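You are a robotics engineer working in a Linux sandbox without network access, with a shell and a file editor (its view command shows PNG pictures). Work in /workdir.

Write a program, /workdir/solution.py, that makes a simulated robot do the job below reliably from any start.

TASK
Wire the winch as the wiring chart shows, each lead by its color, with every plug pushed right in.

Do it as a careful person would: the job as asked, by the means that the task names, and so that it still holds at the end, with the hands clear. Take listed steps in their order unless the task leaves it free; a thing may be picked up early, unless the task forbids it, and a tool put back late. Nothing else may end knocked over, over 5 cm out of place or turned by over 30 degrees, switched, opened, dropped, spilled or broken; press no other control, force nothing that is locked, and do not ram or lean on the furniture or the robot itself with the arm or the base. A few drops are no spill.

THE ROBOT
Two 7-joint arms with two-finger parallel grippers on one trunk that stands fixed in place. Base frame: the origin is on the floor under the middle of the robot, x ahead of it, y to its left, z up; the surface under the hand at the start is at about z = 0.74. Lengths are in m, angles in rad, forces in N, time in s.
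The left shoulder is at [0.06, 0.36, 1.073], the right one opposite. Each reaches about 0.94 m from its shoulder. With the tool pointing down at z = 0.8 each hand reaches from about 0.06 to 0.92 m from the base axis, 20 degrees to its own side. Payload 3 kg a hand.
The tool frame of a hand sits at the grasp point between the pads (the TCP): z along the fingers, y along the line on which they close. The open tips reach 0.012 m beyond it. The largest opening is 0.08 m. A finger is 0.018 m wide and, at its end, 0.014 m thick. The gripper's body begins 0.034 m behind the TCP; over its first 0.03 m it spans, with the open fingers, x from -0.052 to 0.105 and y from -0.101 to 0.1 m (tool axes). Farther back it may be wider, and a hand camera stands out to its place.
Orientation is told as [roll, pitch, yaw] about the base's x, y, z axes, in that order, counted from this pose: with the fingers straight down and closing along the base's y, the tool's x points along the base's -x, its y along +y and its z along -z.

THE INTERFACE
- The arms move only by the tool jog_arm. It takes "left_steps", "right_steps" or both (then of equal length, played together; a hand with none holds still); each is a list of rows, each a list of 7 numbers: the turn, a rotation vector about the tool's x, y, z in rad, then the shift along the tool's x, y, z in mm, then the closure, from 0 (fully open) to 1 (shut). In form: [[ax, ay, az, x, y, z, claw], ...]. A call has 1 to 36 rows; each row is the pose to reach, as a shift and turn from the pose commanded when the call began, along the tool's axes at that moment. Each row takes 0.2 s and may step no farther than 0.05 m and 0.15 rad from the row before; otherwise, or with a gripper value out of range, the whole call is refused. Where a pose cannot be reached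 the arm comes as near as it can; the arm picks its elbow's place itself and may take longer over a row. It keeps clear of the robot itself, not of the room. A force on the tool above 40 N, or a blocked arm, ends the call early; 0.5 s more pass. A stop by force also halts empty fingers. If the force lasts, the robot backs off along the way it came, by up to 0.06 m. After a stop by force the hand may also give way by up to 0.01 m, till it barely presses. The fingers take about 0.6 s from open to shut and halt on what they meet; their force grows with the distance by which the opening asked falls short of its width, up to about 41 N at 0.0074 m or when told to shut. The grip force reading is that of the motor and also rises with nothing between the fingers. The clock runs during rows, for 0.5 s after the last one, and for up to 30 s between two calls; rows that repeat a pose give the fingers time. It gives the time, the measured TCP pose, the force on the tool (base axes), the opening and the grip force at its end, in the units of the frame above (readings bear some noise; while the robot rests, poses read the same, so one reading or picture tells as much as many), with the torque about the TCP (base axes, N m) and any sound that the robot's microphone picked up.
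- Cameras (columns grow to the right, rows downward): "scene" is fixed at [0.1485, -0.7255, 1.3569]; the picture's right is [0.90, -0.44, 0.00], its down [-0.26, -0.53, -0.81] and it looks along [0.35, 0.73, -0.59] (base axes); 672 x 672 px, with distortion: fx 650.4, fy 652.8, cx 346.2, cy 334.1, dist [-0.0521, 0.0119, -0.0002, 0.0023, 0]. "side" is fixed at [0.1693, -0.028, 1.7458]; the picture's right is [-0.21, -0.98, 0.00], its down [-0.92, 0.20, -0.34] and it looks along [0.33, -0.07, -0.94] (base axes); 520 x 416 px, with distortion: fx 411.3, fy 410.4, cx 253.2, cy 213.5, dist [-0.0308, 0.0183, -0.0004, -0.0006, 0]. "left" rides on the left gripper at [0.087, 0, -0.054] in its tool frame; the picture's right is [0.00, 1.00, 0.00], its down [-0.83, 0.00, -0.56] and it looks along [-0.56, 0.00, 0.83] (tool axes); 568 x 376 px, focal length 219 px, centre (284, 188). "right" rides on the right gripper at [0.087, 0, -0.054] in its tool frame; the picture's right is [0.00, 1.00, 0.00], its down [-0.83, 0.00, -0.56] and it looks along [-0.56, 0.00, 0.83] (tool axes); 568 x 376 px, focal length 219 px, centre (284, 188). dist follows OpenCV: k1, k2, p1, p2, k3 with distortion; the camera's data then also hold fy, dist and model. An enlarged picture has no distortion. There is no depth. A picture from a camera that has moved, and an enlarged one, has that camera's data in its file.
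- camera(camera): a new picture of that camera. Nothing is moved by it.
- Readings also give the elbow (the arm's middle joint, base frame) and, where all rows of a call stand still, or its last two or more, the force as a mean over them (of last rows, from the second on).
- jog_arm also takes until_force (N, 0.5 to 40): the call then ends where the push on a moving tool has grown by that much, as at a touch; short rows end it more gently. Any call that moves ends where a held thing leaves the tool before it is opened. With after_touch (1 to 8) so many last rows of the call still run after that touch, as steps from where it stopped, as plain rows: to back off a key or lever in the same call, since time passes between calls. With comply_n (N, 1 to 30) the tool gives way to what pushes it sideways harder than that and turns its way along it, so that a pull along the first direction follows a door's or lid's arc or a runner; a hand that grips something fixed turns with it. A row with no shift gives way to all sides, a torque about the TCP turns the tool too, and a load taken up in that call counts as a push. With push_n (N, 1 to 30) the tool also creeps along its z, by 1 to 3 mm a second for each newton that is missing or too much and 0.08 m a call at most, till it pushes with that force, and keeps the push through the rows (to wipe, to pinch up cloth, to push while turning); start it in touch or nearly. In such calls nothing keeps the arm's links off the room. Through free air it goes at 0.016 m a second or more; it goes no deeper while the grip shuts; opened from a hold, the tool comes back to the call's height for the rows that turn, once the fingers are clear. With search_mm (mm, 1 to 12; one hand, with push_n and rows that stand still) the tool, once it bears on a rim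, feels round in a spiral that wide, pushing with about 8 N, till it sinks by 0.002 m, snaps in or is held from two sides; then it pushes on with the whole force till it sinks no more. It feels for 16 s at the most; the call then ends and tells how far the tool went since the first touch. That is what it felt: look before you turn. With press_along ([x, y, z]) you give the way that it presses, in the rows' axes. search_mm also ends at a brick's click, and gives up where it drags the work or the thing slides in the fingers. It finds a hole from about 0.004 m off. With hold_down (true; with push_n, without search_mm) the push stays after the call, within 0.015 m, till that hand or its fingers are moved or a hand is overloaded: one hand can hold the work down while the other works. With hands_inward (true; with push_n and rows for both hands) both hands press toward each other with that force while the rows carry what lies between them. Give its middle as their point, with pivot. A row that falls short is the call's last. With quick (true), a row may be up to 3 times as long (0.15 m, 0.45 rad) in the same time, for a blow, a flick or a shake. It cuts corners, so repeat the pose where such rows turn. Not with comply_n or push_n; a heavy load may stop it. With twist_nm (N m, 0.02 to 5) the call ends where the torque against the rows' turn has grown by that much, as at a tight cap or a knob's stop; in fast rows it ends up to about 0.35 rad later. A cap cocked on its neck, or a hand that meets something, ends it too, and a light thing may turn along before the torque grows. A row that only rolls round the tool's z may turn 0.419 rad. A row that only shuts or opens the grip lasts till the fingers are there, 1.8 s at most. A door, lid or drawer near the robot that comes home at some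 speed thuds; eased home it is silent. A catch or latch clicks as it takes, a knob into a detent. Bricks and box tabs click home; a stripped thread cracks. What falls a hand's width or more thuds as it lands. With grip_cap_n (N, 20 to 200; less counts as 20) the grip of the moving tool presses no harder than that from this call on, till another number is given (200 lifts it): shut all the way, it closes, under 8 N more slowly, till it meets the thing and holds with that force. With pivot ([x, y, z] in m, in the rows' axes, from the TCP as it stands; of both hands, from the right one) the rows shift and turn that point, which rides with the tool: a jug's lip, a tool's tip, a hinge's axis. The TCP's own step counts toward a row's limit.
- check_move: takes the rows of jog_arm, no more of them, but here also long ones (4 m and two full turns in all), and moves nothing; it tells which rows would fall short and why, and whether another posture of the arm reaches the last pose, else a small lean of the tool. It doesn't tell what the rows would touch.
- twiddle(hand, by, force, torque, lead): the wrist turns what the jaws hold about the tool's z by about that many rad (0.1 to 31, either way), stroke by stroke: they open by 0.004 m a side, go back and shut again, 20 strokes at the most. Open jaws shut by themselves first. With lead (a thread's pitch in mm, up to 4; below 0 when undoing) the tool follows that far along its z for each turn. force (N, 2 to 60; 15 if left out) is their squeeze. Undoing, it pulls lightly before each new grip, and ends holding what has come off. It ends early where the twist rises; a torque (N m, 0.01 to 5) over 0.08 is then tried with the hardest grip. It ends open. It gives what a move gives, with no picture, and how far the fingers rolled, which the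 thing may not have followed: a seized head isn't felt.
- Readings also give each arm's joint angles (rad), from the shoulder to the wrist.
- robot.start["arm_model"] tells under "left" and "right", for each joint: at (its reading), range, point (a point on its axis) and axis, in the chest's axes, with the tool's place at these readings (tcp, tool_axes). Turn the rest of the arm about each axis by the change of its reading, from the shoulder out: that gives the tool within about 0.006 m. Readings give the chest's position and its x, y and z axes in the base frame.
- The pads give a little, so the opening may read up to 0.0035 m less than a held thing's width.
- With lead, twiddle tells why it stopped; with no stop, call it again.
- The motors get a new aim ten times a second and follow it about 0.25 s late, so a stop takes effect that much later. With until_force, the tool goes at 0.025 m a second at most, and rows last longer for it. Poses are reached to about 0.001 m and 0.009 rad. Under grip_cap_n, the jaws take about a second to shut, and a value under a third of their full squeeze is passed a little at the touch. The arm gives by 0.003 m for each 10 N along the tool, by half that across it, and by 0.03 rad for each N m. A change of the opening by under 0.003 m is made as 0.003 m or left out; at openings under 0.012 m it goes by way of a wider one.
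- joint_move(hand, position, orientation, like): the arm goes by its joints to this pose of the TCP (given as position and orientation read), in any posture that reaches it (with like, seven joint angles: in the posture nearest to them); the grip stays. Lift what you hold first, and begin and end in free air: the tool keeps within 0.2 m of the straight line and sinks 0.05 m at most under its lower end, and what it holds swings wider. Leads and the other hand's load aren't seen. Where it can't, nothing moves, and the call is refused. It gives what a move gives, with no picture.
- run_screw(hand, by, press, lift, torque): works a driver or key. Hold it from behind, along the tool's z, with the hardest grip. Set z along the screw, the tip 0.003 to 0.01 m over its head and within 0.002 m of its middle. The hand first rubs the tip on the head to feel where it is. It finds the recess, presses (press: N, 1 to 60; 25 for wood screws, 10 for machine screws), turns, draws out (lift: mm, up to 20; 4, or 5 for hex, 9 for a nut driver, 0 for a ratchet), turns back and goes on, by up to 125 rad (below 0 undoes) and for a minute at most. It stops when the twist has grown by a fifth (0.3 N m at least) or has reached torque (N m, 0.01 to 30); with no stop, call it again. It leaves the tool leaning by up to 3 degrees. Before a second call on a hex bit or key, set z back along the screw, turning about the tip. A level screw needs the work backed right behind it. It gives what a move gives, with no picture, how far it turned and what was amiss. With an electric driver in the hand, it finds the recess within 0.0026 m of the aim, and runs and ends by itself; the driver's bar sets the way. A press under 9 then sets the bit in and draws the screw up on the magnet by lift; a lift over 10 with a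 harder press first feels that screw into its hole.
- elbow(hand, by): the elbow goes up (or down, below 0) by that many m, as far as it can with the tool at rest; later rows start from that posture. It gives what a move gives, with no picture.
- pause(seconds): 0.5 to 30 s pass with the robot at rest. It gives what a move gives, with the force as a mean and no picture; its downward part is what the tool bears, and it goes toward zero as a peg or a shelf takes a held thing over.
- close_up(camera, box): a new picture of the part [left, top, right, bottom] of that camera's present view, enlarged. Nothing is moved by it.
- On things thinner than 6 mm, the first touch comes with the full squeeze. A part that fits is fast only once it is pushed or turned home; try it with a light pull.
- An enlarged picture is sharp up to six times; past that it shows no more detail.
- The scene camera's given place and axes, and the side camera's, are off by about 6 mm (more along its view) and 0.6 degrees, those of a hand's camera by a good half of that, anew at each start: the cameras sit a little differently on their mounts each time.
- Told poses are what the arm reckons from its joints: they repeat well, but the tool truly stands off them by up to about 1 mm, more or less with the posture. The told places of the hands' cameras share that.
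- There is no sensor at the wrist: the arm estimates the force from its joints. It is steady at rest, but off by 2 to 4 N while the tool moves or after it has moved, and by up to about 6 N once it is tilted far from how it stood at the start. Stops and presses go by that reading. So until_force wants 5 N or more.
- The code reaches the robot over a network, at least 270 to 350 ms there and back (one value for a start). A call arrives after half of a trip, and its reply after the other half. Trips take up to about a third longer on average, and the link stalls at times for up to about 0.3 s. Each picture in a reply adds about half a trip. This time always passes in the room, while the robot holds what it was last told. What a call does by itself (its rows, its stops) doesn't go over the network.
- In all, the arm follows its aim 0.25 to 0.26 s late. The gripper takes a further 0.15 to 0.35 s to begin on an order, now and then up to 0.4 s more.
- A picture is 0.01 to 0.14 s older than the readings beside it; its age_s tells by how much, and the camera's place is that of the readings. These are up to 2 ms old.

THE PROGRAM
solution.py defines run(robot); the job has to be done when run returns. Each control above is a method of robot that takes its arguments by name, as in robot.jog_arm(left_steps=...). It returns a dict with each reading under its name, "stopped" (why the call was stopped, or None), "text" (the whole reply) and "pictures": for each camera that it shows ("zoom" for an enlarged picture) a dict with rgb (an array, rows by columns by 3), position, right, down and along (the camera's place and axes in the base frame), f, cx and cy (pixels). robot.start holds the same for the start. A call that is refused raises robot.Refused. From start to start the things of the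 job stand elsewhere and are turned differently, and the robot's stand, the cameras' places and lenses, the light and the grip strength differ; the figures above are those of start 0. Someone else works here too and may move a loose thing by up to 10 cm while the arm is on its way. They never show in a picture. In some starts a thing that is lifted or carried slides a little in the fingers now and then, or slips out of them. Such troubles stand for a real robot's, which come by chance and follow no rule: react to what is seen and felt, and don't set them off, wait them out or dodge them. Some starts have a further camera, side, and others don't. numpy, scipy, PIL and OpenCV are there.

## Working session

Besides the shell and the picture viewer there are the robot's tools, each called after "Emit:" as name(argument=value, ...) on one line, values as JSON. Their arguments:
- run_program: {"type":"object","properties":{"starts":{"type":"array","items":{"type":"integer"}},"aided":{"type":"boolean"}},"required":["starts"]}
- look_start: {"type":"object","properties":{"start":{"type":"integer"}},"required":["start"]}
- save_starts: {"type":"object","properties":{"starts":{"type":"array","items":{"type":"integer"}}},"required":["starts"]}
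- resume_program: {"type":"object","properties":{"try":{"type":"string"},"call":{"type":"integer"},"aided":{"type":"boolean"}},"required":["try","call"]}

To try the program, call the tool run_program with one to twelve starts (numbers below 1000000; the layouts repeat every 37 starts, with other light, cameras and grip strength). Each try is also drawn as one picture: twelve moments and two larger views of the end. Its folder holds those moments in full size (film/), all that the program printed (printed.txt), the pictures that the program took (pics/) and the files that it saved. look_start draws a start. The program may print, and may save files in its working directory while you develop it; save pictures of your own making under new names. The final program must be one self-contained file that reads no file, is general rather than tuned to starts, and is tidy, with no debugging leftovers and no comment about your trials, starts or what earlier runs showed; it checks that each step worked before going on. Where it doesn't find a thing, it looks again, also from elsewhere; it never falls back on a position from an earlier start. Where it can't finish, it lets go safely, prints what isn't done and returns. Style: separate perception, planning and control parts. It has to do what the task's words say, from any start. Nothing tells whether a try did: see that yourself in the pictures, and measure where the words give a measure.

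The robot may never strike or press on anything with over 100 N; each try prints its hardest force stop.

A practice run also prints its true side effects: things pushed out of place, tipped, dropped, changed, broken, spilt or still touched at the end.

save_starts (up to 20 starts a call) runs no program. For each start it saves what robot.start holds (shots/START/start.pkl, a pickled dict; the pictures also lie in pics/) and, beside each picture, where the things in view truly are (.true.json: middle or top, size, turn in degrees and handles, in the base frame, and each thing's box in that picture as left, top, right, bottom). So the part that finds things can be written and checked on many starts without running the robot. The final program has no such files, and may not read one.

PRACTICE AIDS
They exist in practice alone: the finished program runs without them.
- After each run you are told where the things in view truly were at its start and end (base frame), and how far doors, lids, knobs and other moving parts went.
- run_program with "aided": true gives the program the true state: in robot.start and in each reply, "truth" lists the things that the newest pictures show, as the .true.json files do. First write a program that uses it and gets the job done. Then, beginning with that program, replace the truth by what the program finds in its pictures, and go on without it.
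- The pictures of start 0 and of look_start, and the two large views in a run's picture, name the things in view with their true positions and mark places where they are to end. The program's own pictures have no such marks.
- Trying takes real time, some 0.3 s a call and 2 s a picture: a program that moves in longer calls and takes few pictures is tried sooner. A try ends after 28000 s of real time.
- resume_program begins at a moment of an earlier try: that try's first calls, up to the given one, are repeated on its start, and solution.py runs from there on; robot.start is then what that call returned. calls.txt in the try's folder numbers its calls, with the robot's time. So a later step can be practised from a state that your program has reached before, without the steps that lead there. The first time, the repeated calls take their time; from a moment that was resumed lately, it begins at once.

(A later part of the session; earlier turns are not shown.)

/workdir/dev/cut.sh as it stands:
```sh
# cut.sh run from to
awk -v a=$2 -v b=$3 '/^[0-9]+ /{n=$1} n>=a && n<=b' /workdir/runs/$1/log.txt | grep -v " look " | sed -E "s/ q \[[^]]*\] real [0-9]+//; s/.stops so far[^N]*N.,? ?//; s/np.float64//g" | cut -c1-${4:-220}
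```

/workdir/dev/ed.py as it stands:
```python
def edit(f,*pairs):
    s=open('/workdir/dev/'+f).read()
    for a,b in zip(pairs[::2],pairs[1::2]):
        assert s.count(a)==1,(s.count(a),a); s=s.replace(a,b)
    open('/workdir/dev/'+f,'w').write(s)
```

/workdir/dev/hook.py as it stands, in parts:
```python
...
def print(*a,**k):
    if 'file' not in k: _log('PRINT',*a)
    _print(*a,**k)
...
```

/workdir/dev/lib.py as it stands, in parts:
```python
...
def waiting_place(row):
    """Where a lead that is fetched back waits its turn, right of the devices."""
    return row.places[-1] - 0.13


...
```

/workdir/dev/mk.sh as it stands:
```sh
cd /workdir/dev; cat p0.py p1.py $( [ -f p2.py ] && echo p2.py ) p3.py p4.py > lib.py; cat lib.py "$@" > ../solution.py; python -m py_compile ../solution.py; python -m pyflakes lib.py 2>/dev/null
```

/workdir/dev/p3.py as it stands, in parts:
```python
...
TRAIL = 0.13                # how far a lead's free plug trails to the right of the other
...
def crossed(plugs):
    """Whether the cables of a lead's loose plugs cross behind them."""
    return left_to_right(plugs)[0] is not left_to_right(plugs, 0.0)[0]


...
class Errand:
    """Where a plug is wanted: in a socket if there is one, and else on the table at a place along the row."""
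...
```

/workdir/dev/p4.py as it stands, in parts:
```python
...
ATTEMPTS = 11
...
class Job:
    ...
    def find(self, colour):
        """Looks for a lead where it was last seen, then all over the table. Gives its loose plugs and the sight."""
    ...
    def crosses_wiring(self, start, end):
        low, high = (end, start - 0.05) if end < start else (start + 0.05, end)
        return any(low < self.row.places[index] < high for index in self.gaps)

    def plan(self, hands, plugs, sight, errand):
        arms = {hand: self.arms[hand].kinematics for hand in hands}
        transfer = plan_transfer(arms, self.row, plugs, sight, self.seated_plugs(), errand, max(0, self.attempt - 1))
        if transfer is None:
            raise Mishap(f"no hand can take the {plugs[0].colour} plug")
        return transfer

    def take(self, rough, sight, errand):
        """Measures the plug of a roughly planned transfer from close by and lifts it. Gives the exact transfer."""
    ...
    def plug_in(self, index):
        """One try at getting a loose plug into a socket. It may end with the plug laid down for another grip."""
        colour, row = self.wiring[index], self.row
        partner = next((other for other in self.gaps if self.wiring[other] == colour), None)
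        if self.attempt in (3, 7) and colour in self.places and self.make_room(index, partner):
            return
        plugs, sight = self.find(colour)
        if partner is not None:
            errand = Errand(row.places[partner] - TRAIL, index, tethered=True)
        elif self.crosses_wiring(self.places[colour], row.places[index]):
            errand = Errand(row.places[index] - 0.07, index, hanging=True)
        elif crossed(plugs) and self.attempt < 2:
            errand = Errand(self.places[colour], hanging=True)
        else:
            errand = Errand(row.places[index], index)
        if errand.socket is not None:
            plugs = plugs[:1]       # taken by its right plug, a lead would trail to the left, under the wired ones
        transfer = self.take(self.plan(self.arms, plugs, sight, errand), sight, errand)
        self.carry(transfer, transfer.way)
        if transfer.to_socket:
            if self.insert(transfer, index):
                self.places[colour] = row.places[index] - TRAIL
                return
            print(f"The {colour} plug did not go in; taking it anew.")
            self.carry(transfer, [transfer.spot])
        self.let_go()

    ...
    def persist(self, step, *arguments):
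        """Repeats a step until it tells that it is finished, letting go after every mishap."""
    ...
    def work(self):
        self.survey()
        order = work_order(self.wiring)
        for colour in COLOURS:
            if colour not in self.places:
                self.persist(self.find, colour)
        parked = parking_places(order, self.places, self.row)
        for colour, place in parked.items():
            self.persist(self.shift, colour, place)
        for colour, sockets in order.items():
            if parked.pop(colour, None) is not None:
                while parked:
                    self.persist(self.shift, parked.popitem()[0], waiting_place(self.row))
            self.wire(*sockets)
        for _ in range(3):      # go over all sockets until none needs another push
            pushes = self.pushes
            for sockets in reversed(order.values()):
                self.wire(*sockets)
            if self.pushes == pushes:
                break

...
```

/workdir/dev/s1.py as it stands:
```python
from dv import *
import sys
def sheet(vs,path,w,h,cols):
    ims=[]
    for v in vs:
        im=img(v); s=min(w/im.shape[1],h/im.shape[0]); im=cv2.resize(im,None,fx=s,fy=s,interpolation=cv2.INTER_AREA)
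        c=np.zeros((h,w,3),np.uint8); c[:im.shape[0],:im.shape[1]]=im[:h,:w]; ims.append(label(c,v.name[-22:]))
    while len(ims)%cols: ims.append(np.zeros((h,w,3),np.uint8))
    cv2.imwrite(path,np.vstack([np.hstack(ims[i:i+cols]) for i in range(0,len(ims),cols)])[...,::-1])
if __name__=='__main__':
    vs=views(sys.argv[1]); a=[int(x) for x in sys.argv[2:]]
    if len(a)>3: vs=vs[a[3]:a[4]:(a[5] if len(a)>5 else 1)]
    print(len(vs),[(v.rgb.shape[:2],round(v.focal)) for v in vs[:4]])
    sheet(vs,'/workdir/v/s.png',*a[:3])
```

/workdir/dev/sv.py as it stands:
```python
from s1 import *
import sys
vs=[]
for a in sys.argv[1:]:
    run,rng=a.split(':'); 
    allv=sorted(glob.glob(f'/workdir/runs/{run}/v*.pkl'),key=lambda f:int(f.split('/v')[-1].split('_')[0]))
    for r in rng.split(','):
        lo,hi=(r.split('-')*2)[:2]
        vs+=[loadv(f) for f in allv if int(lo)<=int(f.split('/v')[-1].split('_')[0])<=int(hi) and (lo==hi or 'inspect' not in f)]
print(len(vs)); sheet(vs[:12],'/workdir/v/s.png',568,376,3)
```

View /workdir/v/s.png

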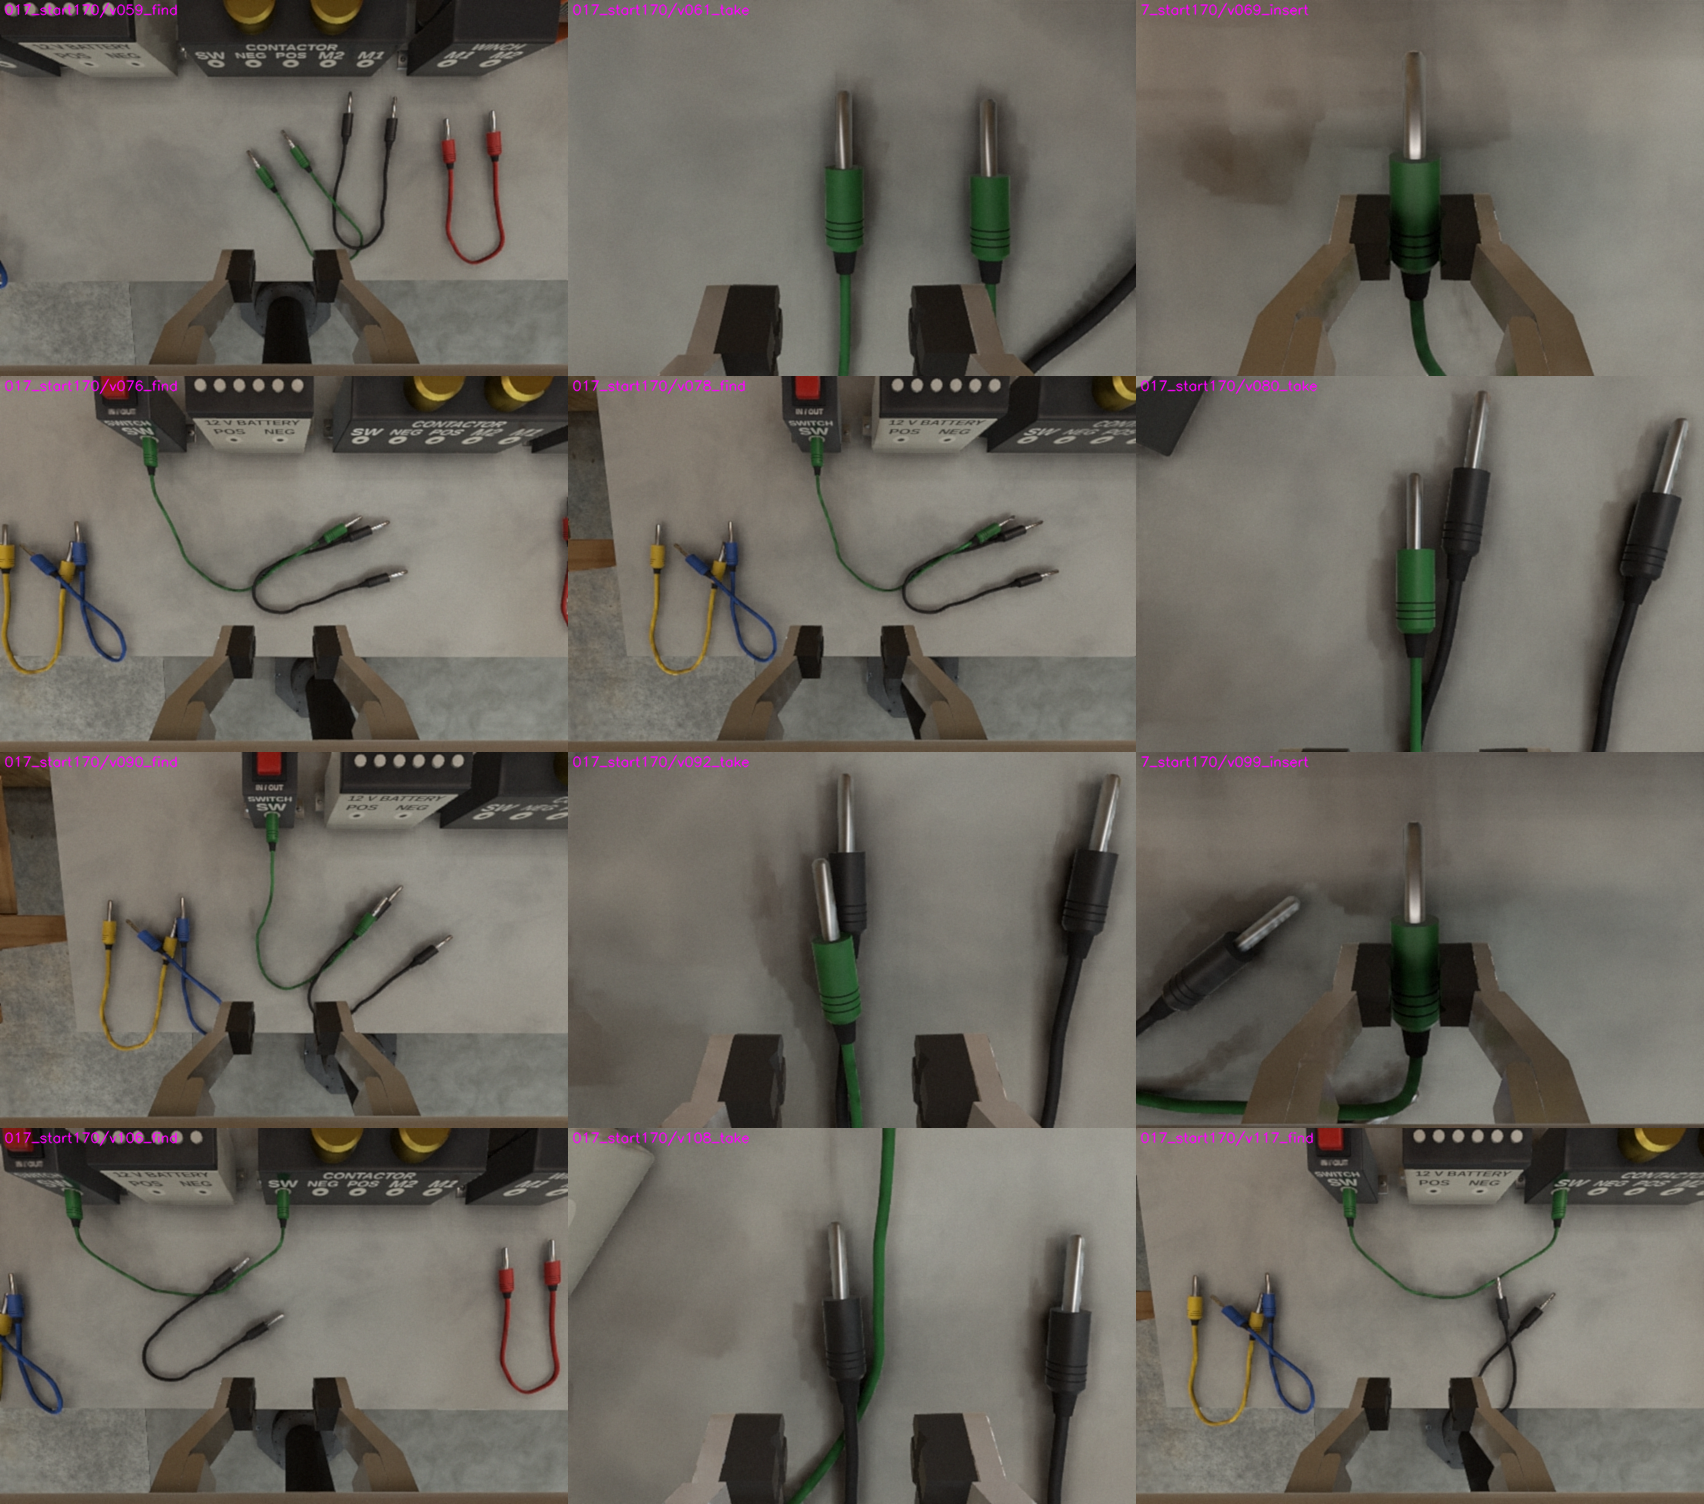

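```bash
cd /workdir/dev; sh cut.sh 017_start183 596 650 210 | grep -v "jm r\|jm l"; python sv.py 017_start183:609,610,611,618,621,628,632,636,638,640,644,645; ls ../runs/017_start183/v6*
```

```text
598 jog12 r t 1160.3 [0.5437, -0.1279, 0.7603] [0.001, 0.503, 3.138] w 0.0133 F [-1.1, 0.7, 2.0] ['stopped in row 12 (right hand): the force on the tool changed by as much as was asked; the']
599 jog2 r t 1161.9 [0.5434, -0.129, 0.7593] [0.001, 0.503, 3.138] w 0.0282 F [-1.4, 1.0, 0.8] 
600 jog3 r t 1163.3 [0.5438, -0.1289, 0.8467] [0.002, 0.501, 3.139] w 0.0282 F [-2.3, 1.2, -2.2] 
    scan_table 1.0s [<red [0.5604, -0.1276, 0.7475] h=-0.6 p=0.0 s=1.00>, <red [0.5346, -0.0698, 0.7475] h=63.2 p=0.0 s=0.56>] 
    plan_transfer 0.0s <T right sock=True open=0.038 lean=0.5 back=0.01925 ahead=True red h=-1 skew=-14 way=[[0.54, 0.0, 0.82], [0.6, 0.0, 0.79]]> 
    measure_plug 1.6s <red [0.5591, -0.1303, 0.7475] h=-3.3 p=0.0 s=0.70> 
    plan_transfer 0.0s <T right sock=True open=0.038 lean=0.5 back=0.01925 ahead=True red h=-3 skew=-14 way=[[0.54, 0.0, 0.82], [0.6, 0.0, 0.79]]> 
605 jog4 r t 1172.7 [0.5429, -0.1284, 0.8048] [0.002, 0.501, 2.834] w 0.0374 F [-1.2, 1.9, 0.5] 
606 jog16 r t 1176.7 [0.5431, -0.1283, 0.7535] [0.002, 0.499, 2.834] w 0.0374 F [-1.4, 1.3, 1.0] 
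607 jog1 r t 1178.2 [0.5431, -0.1284, 0.7537] [0.002, 0.499, 2.834] w 0.0133 F [-1.0, 0.9, 0.0] 
608 jog4 r t 1179.9 [0.5432, -0.1282, 0.815] [0.002, 0.499, 2.834] w 0.0133 F [-1.5, 2.5, -1.2] 
    measure_held 0.6s <red [0.6161, 0.0011, 0.7886] h=-0.3 p=6.4 s=0.78> 
PRINT The red plug did not go in; taking it anew.
613 jog12 r t 1188.4 [0.5406, 0.0018, 0.757] [-0.002, 0.499, 3.14] w 0.0133 F [-1.3, 1.0, -0.2] 
614 jog2 r t 1190.0 [0.5406, 0.0017, 0.7568] [-0.002, 0.499, 3.14] w 0.0282 F [-1.3, 1.0, 0.2] 
615 jog3 r t 1191.4 [0.5406, 0.0008, 0.8475] [-0.002, 0.499, 3.14] w 0.0282 F [-1.6, 1.4, -0.9] 
    scan_table 1.1s [<red [0.5596, 0.0029, 0.7475] h=2.6 p=0.0 s=1.00>, <red [0.5373, 0.0551, 0.7475] h=59.6 p=0.0 s=1.00>] 
    plan_transfer 0.1s <T left sock=True open=0.031 lean=0.5 back=0.016 ahead=True red h=3 skew=0 way=[[0.54, 0.0, 0.82], [0.6, 0.0, 0.79]]> 
    measure_plug 1.5s <red [0.5598, 0.0029, 0.7475] h=1.4 p=0.0 s=0.68> 
    plan_transfer 0.1s <T left sock=True open=0.038 lean=0.5 back=0.02425 ahead=True red h=1 skew=-14 way=[[0.54, 0.0, 0.82], [0.59, 0.0, 0.79]]> 
622 jog5 l t 1207.6 [0.539, 0.0035, 0.805] [-0.001, 0.497, 2.917] w 0.0371 F [-0.8, 1.5, 0.4] 
623 jog16 l t 1212.2 [0.5391, 0.0032, 0.7548] [-0.001, 0.497, 2.917] w 0.0371 F [1.1, 0.0, -1.2] ['stopped in row 16 (left hand): the force on the tool changed by as much as was asked; the ']
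624 jog1 l t 1213.6 [0.539, 0.003, 0.7553] [0.0, 0.497, 2.918] w 0.0133 F [0.8, -1.1, 0.7] 
625 jog4 l t 1215.2 [0.5383, 0.0037, 0.8148] [-0.001, 0.497, 2.917] w 0.0133 F [-0.1, 0.3, -2.5] 
    measure_held 0.6s <red [0.6173, 0.0023, 0.7831] h=0.6 p=3.8 s=0.79> 
629 jog1 l t 1219.9 [0.6235, 0.001, 0.7896] [-0.001, 0.433, 3.136] w 0.0133 F [1.1, 1.0, -1.3] 
630 jog5 l t 1225.6 [0.6628, -0.0001, 0.7902] [-0.003, 0.402, 3.135] w 0.0133 F [-1.3, 0.6, 2.1] ['the left tool went since the first touch: [0.0191, -0.0003, -0.0002]', 'heard: snap', 'stopped in row 5 (left h
631 jog2 l t 1227.2 [0.6629, -0.0001, 0.7902] [-0.003, 0.402, 3.135] w 0.0282 F [-0.5, 1.0, 1.9] 
632 jog3 l t 1228.6 [0.5951, 0.0009, 0.8517] [0.002, 0.499, 3.136] w 0.0282 F [1.1, 0.7, -1.0] 
    seating_gap 0.1s -0.0002148914316689068 
    scan_table 1.2s [] 
    scan_table 1.0s [] 
    scan_table 1.0s [<red [0.6627, 0.0439, 0.7475] h=80.9 p=0.0 s=0.63>] 
    plan_transfer 0.8s None 
PRINT Trying again: no hand can take the red plug.
641 jog2 l t 1244.3 [0.5208, 0.2356, 0.9702] [-0.002, 0.499, 3.142] w 0.0282 F [-0.8, 0.1, -0.9] 
642 jog1 l t 1245.3 [0.5208, 0.2356, 0.9702] [-0.002, 0.499, 3.142] w 0.0282 F [-0.8, 0.0, -0.8] 
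    seating_gap 0.1s 0.009622672403450322 
646 jog4 l t 1251.0 [0.6436, 0.0461, 0.8244] [-0.002, 0.501, 3.136] w 0.0282 F [0.3, -0.8, 0.5] 
647 jog8 l t 1253.4 [0.6587, 0.0454, 0.7895] [-0.002, 0.499, 3.136] w 0.0282 F [-1.4, 1.9, 1.1] 
648 jog1 l t 1254.8 [0.6587, 0.0454, 0.7897] [-0.002, 0.501, 3.136] w 0.0136 F [-1.3, 1.6, 1.1] 
649 jog5 l t 1270.5 [0.6637, 0.0444, 0.7901] [0.01, 0.396, -3.122] w 0.0139 F [-0.5, 1.0, 0.6] ['the left tool went since the first touch: [0.005, -0.0005, 0.0004]', 'stopped in row 5 (left hand): it sank and b
650 jog13 l t 1274.1 [0.6769, 0.0443, 0.7895] [0.005, 0.38, -3.13] w 0.0139 F [-6.7, 3.5, 2.8] ['stopped in row 13 (left hand): the force on the tool changed by as much as was asked; the ']
Traceback (most recent call last):
  File "solution.py", line 1344, in run
    try: _run(robot)
         ~~~~^^^^^^^
  File "solution.py", line 1281, in run
    job.work()
    ~~~~~~~~^^
  File "solution.py", line 1260, in work
    self.wire(*sockets)
    ~~~~~~~~~^^^^^^^^^^
  File "solution.py", line 1210, in wire
    self.persist(self.connect, first)
    ~~~~~~~~~~~~^^^^^^^^^^^^^^^^^^^^^
  File "solution.py", line 1237, in persist
    if step(*arguments):
       ~~~~^^^^^^^^^^^^
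  File "solution.py", line 1204, in connect
    self.push_again(index)
    ~~~~~~~~~~~~~~~^^^^^^^
  File "solution.py", line 1165, in push_again
    if not (arm.holds(grasp.grip) and self.push_home(arm, grasp.grip, index)):
                                      ~~~~~~~~~~~~~~^^^^^^^^^^^^^^^^^^^^^^^^
  File "solution.py", line 1091, in push_home
    if not arm.jog(entry_pose(row, index, grip, 0.035), step=0.004, until_force=2 * TOUCH_FORCE):
           ~~~~~~~^^^^^^^^^^^^^^^^^^^^^^^^^^^^^^^^^^^^^^^^^^^^^^^^^^^^^^^^^^^^^^^^^^^^^^^^^^^^^^
  File "solution.py", line 858, in jog
    self.reply = self.call(self.robot.jog_arm, **{f"{self.hand}_steps": rows}, **guard)
                 ~~~~~~~~~^^^^^^^^^^^^^^^^^^^^^^^^^^^^^^^^^^^^^^^^^^^^^^^^^^^^^^^^^^^^^
  File "solution.py", line 1300, in _logged
    if _N[0]>650: raise SystemError('development limit of calls')
                  ^^^^^^^^^^^^^^^^^^^^^^^^^^^^^^^^^^^^^^^^^^^^^^^
SystemError: development limit of calls

5
../runs/017_start183/v602_find.pkl
../runs/017_start183/v604_take.pkl
../runs/017_start183/v611_insert.pkl
../runs/017_start183/v617_find.pkl
../runs/017_start183/v621_take.pkl
../runs/017_start183/v628_insert.pkl
../runs/017_start183/v633_inspect.pkl
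../runs/017_start183/v635_find.pkl
../runs/017_start183/v637_find.pkl
../runs/017_start183/v640_find.pkl
../runs/017_start183/v644_inspect.pkl
```

```bash
cd /workdir/dev; python sv.py 017_start183:633,640,644; python -c "
from PIL import Image
im=Image.open('/workdir/v/s.png'); print(im.size)"
```

```text
3
(1704, 376)
```

View /workdir/v/s.png

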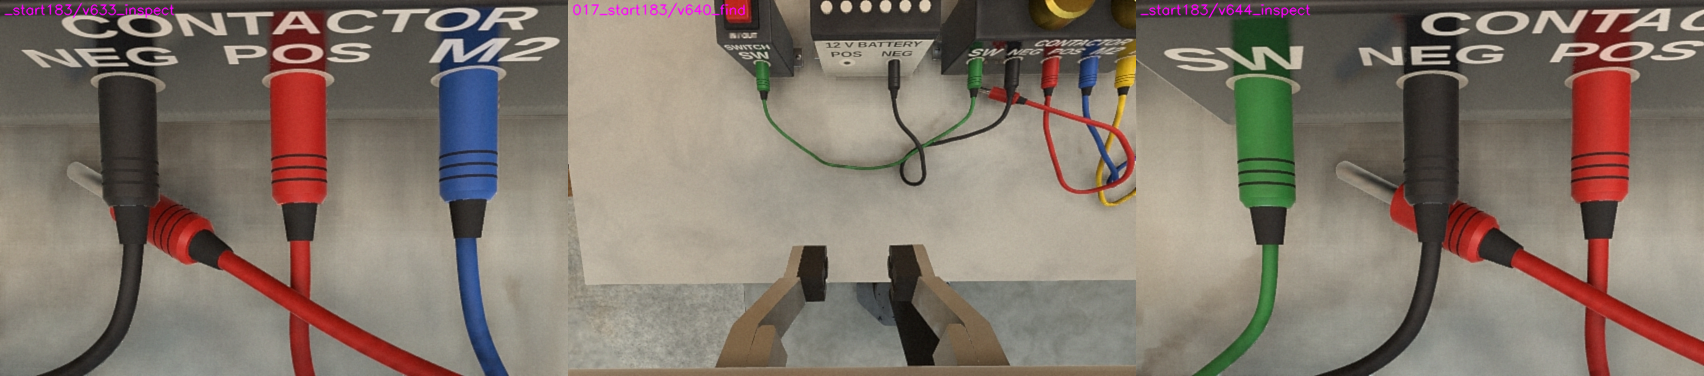

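```bash
cd /workdir/dev; python - <<'E'
from ed import edit
edit('p4.py', '''        plugs, sight = self.find(colour)
        if partner is not None:
            errand = Errand(row.places[partner] - TRAIL, index, tethered=True)
        elif self.crosses_wiring(self.places[colour], row.places[index]):
            errand = Errand(row.places[index] - 0.07, index, hanging=True)
        elif crossed(plugs) and self.attempt < 2:
            errand = Errand(self.places[colour], hanging=True)
        else:
            errand = Errand(row.places[index], index)
        if errand.socket is not None:
            plugs = plugs[:1]       # taken by its right plug, a lead would trail to the left, under the wired ones
        transfer = self.take(self.plan(self.arms, plugs, sight, errand), sight, errand)
''', '''        plugs, sight = self.find(colour)
        plug = plugs[0]     # taken by its right plug, a lead would trail to the left, under the wired ones
        beyond_wiring = self.crosses_wiring(self.places[colour], row.places[index])
        if partner is not None:
            errand = Errand(row.places[partner] - TRAIL, index, tethered=True)
        elif crossed(plugs) and self.attempt < ATTEMPTS - 2:
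            plug = plugs[self.attempt % 2]      # only a lift by the cable that lies on top undoes a crossing
            errand = Errand(row.places[index] - TRAIL if beyond_wiring else self.places[colour], hanging=True)
        elif beyond_wiring:
            errand = Errand(row.places[index] - 0.07, index, hanging=True)
        else:
            errand = Errand(row.places[index], index)
        transfer = self.take(self.plan(self.arms, [plug], sight, errand), sight, errand)
''')
E
sed -i 's/_N\[0\]>650/_N[0]>900/' hook.py; sh mk.sh hook.py; for s in 144 77 132 93 94; do python lg.py "017_start$s" v | fold -w 220; done
```

```text
== 017_start144 real total 1141
 [15 REFUSED] 29l:yel-9* 46l:blu-28,b21* 63l:gre21 80l:gre-52,sk-14,b24 96l:bla-92,sk43,b26 113l:bla-115,sk29,b22 134r:red-12 152l:red-66 169l:blu-23* 189r:blu5* 204l:yel-2 230r:yel-74 247r:blu40 264r:blu-73 [302 All plu
gs are home.]
== 017_start77 real total 1145
 28l:yel27* 44l:blu-53,sk14,b19* 60l:gre10 77l:gre-73,sk14,b19 [84 The green plug did not go in; taking it anew.] 92l:gre-32 108l:bla30 124l:bla-66 142l:red23 159l:red-66 176l:blu-19* 198l:yel32,sk-43,b14 [212 The yellow
 plug did not go in; taking it anew.] 220l:yel-2 239r:yel-61 255r:blu-1 272r:blu-70 [310 All plugs are home.]
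== 017_start132 real total 1472
 [15 REFUSED] 28l:blu-5,L0.65* 45l:yel45* 61l:gre-31 79l:gre-73 96l:bla37 112l:bla-58 132r:red-44 151l:red-80 168l:blu-50,sk14,b53* 189r:blu-8,b4* 201r:blu1* 214r:blu20* 226r:blu3* 241r:yel33 [243 jog16 LIMIT] 258r:yel-8
7,b65* 271r:yel-69,b12 [288 no hand can take the blue plug.] 294r:blu-30,b21 [301 The blue plug did not go in; taking it anew.] 309r:blu-4,L0.55,b65* 321r:blu22,b50* 333r:blu35 [337 SLIP] 343r:blu32,L0.65 360r:blu-76 [39
8 All plugs are home.]
== 017_start93 real total 1204
 29l:yel-2* 46l:blu-7,b21* 63l:gre-12 [71 The green plug did not go in; taking it anew.] 79l:gre3 95l:gre-69,sk14,b19 111l:bla-33 127l:bla-67 [132 SLIP] 138l:bla-59 159r:red-9 178l:red-70 195l:blu-13* 216r:blu6* [220 SLI
P] 226r:blu13* 241l:yel-6 267r:yel-72 284r:blu41 301r:blu-72 [339 All plugs are home.]
== 017_start94 real total 1178
 30l:yel22* 47l:blu28* 64l:gre-13,b21 82l:gre-71 102r:bla-4 [106 SLIP] 115l:bla14 134r:bla-53 151r:red1 168r:red-72 187l:blu-33* 207r:blu7* 222l:yel-10 247r:yel-69 264r:blu39 281r:blu-74 [319 All plugs are home.]
```

```bash
cd /workdir/dev; python sv.py 017_start132:26,43,59,166,187,199,212,224,239,256,284,307; sh cut.sh 017_start77 77 92 190 | grep -v "jm r\|jm l";  sh cut.sh 017_start77 196 214 190 | grep -v "jm r\|jm l"; sh cut.sh 017_start93 62 73 190 | grep -v "jm r\|jm l"
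```

```text
10
    measure_plug 1.9s <green [0.6176, 0.3366, 0.7475] h=-73.1 p=0.0 s=0.66> 
    plan_transfer 0.4s <T left sock=True open=0.038 lean=0.5 back=0.01925 ahead=True green h=-73 skew=14 way=[[0.64, 0.24, 0.82], [0.7, 0.24, 0.79]]> 
78 jog4 l t 158.4 [0.612, 0.352, 0.8051] [0.003, 0.501, 2.117] w 0.0378 F [-0.2, 0.5, -0.8] 
79 jog16 l t 162.8 [0.6123, 0.3517, 0.7543] [0.003, 0.501, 2.117] w 0.0379 F [-0.8, 0.4, 1.1] ['stopped in row 16 (left hand): the force on the tool changed by as much as was asked; the ']
80 jog1 l t 164.2 [0.6123, 0.3517, 0.7543] [0.003, 0.501, 2.117] w 0.0139 F [-0.6, 0.6, 0.9] 
81 jog4 l t 165.9 [0.6123, 0.3516, 0.8155] [0.003, 0.499, 2.119] w 0.0127 F [-1.4, 2.1, -1.5] 
    measure_held 1.1s <green [0.7138, 0.2397, 0.7832] h=0.1 p=13.4 s=0.75> 
PRINT The green plug did not go in; taking it anew.
86 jog12 l t 178.3 [0.6422, 0.3756, 0.7601] [-0.003, 0.499, 2.538] w 0.0127 F [-1.5, 0.7, 0.4] ['stopped in row 12 (left hand): the force on the tool changed by as much as was asked; the ']
87 jog2 l t 180.0 [0.6422, 0.3756, 0.7601] [-0.003, 0.499, 2.54] w 0.0278 F [-1.6, 0.6, -0.3] 
88 jog3 l t 181.4 [0.6416, 0.376, 0.8475] [-0.003, 0.499, 2.54] w 0.0278 F [-1.4, 0.3, -1.3] 
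    scan_table 1.0s [<yellow [0.6495, 0.6757, 0.7475] h=7.6 p=0.0 s=1.00>, <yellow [0.6512, 0.7262, 0.7475] h=6.6 p=0.0 s=1.00>, <green [0.6556, 0.3657, 0.7475] h=-32.5 p=0.0 s=1.00>, <blue 
    plan_transfer 0.0s <T left sock=True open=0.031 lean=0.5 back=0.016 ahead=True green h=-32 skew=0 way=[[0.64, 0.24, 0.82], [0.7, 0.24, 0.79]]> 
    measure_plug 1.4s <green [0.6565, 0.3659, 0.7475] h=-31.8 p=0.0 s=0.63> 
    plan_transfer 0.0s <T left sock=True open=0.031 lean=0.5 back=0.016 ahead=True green h=-32 skew=0 way=[[0.64, 0.24, 0.82], [0.7, 0.24, 0.79]]> 
    scan_table 1.8s [<yellow [0.6666, 0.6892, 0.7475] h=31.8 p=0.0 s=1.00>, <yellow [0.6425, 0.7066, 0.7475] h=68.8 p=0.0 s=0.94>] 
    plan_transfer 0.8s <T left sock=True open=0.059 lean=0.5 back=0.01375 ahead=True yellow h=32 skew=-43 way=[[0.64, 0.69, 1.2], [0.64, -0.01, 1.2], [0.64, -0.01, 0.82], [0.64, 0.06, 0.82],
    measure_plug 2.2s <yellow [0.6673, 0.6889, 0.7475] h=31.5 p=0.0 s=0.71> 
    plan_transfer 0.3s <T left sock=True open=0.059 lean=0.5 back=0.01375 ahead=True yellow h=32 skew=-43 way=[[0.64, 0.69, 1.2], [0.64, -0.01, 1.2], [0.64, -0.01, 0.82], [0.64, 0.06, 0.82],
199 jog4 l t 418.4 [0.6623, 0.6905, 0.8046] [-0.002, 0.497, 2.941] w 0.0589 F [0.3, 0.1, -0.1] 
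200 jog16 l t 422.4 [0.6625, 0.6907, 0.7542] [0.0, 0.497, 2.943] w 0.0589 F [-0.1, 1.0, 2.8] 
201 jog1 l t 424.7 [0.6637, 0.6898, 0.7552] [0.002, 0.497, 2.944] w 0.013 F [0.2, 1.4, -0.3] 
202 jog4 l t 426.4 [0.6632, 0.6898, 0.8146] [0.002, 0.496, 2.944] w 0.013 F [-0.3, 0.3, -1.3] 
    measure_held 0.9s <yellow [0.7003, 0.0602, 0.78] h=0.7 p=5.3 s=0.70> 
PRINT The yellow plug did not go in; taking it anew.
214 jog12 l t 447.3 [0.6436, -0.009, 0.7578] [0.002, 0.501, -3.14] w 0.013 F [-0.4, 1.3, 0.8] ['stopped in row 12 (left hand): the force on the tool changed by as much as was asked; the ']
    measure_plug 1.7s <green [0.7043, 0.111, 0.7475] h=-11.9 p=0.0 s=0.68> 
    plan_transfer 0.0s <T left sock=True open=0.031 lean=0.5 back=0.016 ahead=True green h=-12 skew=0 way=[[0.64, 0.44, 0.82], [0.7, 0.44, 0.79]]> 
64 jog4 l t 122.7 [0.6884, 0.1147, 0.8045] [-0.006, 0.499, 2.929] w 0.0305 F [0.8, -1.9, 1.1] 
65 jog16 l t 127.0 [0.6886, 0.115, 0.7555] [-0.004, 0.499, 2.929] w 0.0305 F [0.6, -0.4, 1.3] ['stopped in row 16 (left hand): the force on the tool changed by as much as was asked; the ']
66 jog1 l t 128.4 [0.6887, 0.1151, 0.7554] [-0.006, 0.499, 2.929] w 0.0138 F [1.0, -0.1, 1.0] 
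67 jog4 l t 130.0 [0.6782, 0.1149, 0.8145] [-0.005, 0.498, 2.927] w 0.0138 F [0.6, -0.8, -1.3] 
    measure_held 1.5s <green [0.7145, 0.4436, 0.782] h=1.1 p=22.5 s=0.62> 
PRINT The green plug did not go in; taking it anew.
73 jog12 l t 141.0 [0.6408, 0.4454, 0.7625] [0.0, 0.498, -3.133] w 0.0126 F [1.2, -2.0, 1.7] ['stopped in row 12 (left hand): the force on the tool changed by as much as was asked; the ']
```

View /workdir/v/s.png

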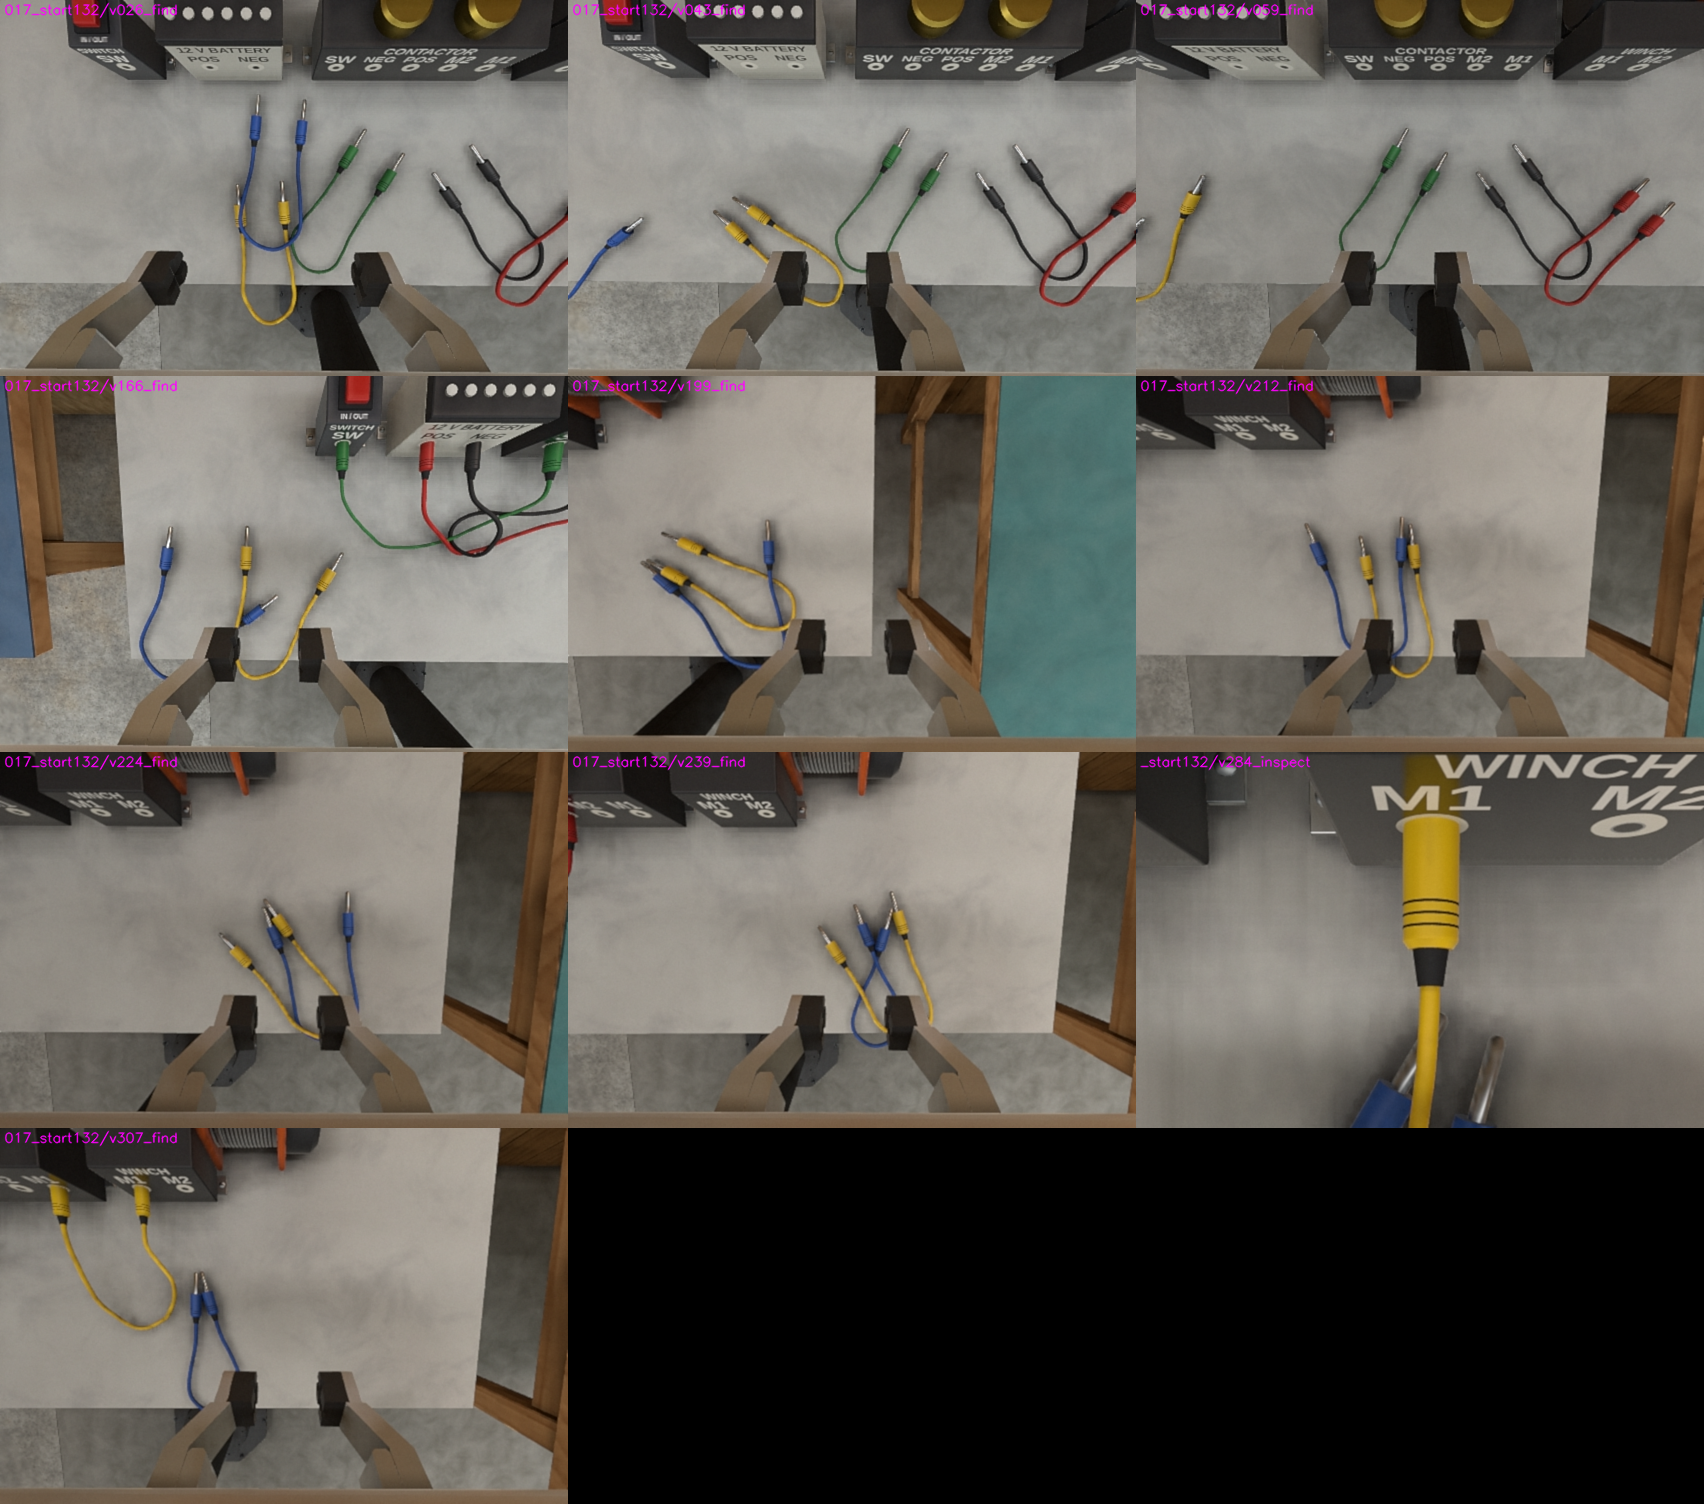

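```bash
cd /workdir/dev; python - <<'E'
from ed import edit
edit('p4.py', '''            if parked.pop(colour, None) is not None:
                while parked:
                    self.persist(self.shift, parked.popitem()[0], waiting_place(self.row))
''', '''            while colour in parked and (topmost := parked.popitem()[0]) != colour:
                self.persist(self.shift, topmost, waiting_place(self.row))      # it may lie on the one that is wanted
''', '''            print(f"The {colour} plug did not go in; taking it anew.")
''', '''            print(f"The {colour} plug sits badly in the fingers or did not go in; taking it anew.")
''')
E
sh mk.sh hook.py; grep -n "did not go in" lg.py; awk 'length>120' lib.py
```

```text
    guesses = [matcher.slide(guess, (-0.008, 0, 0.008), (0.003, 0.003, 0.005), (0.1, 0.05)) for guess in (expected, turned)]
        for depth, along in [(-0.17, along) for along in known] + list(product((-0.17, -0.25), (0.2, -0.2, 0.45, -0.45))):
            expected = Plug(self.wiring[index], arm.pose.position + grip.back * row.inward - grip.above * UP, row.heading)
```

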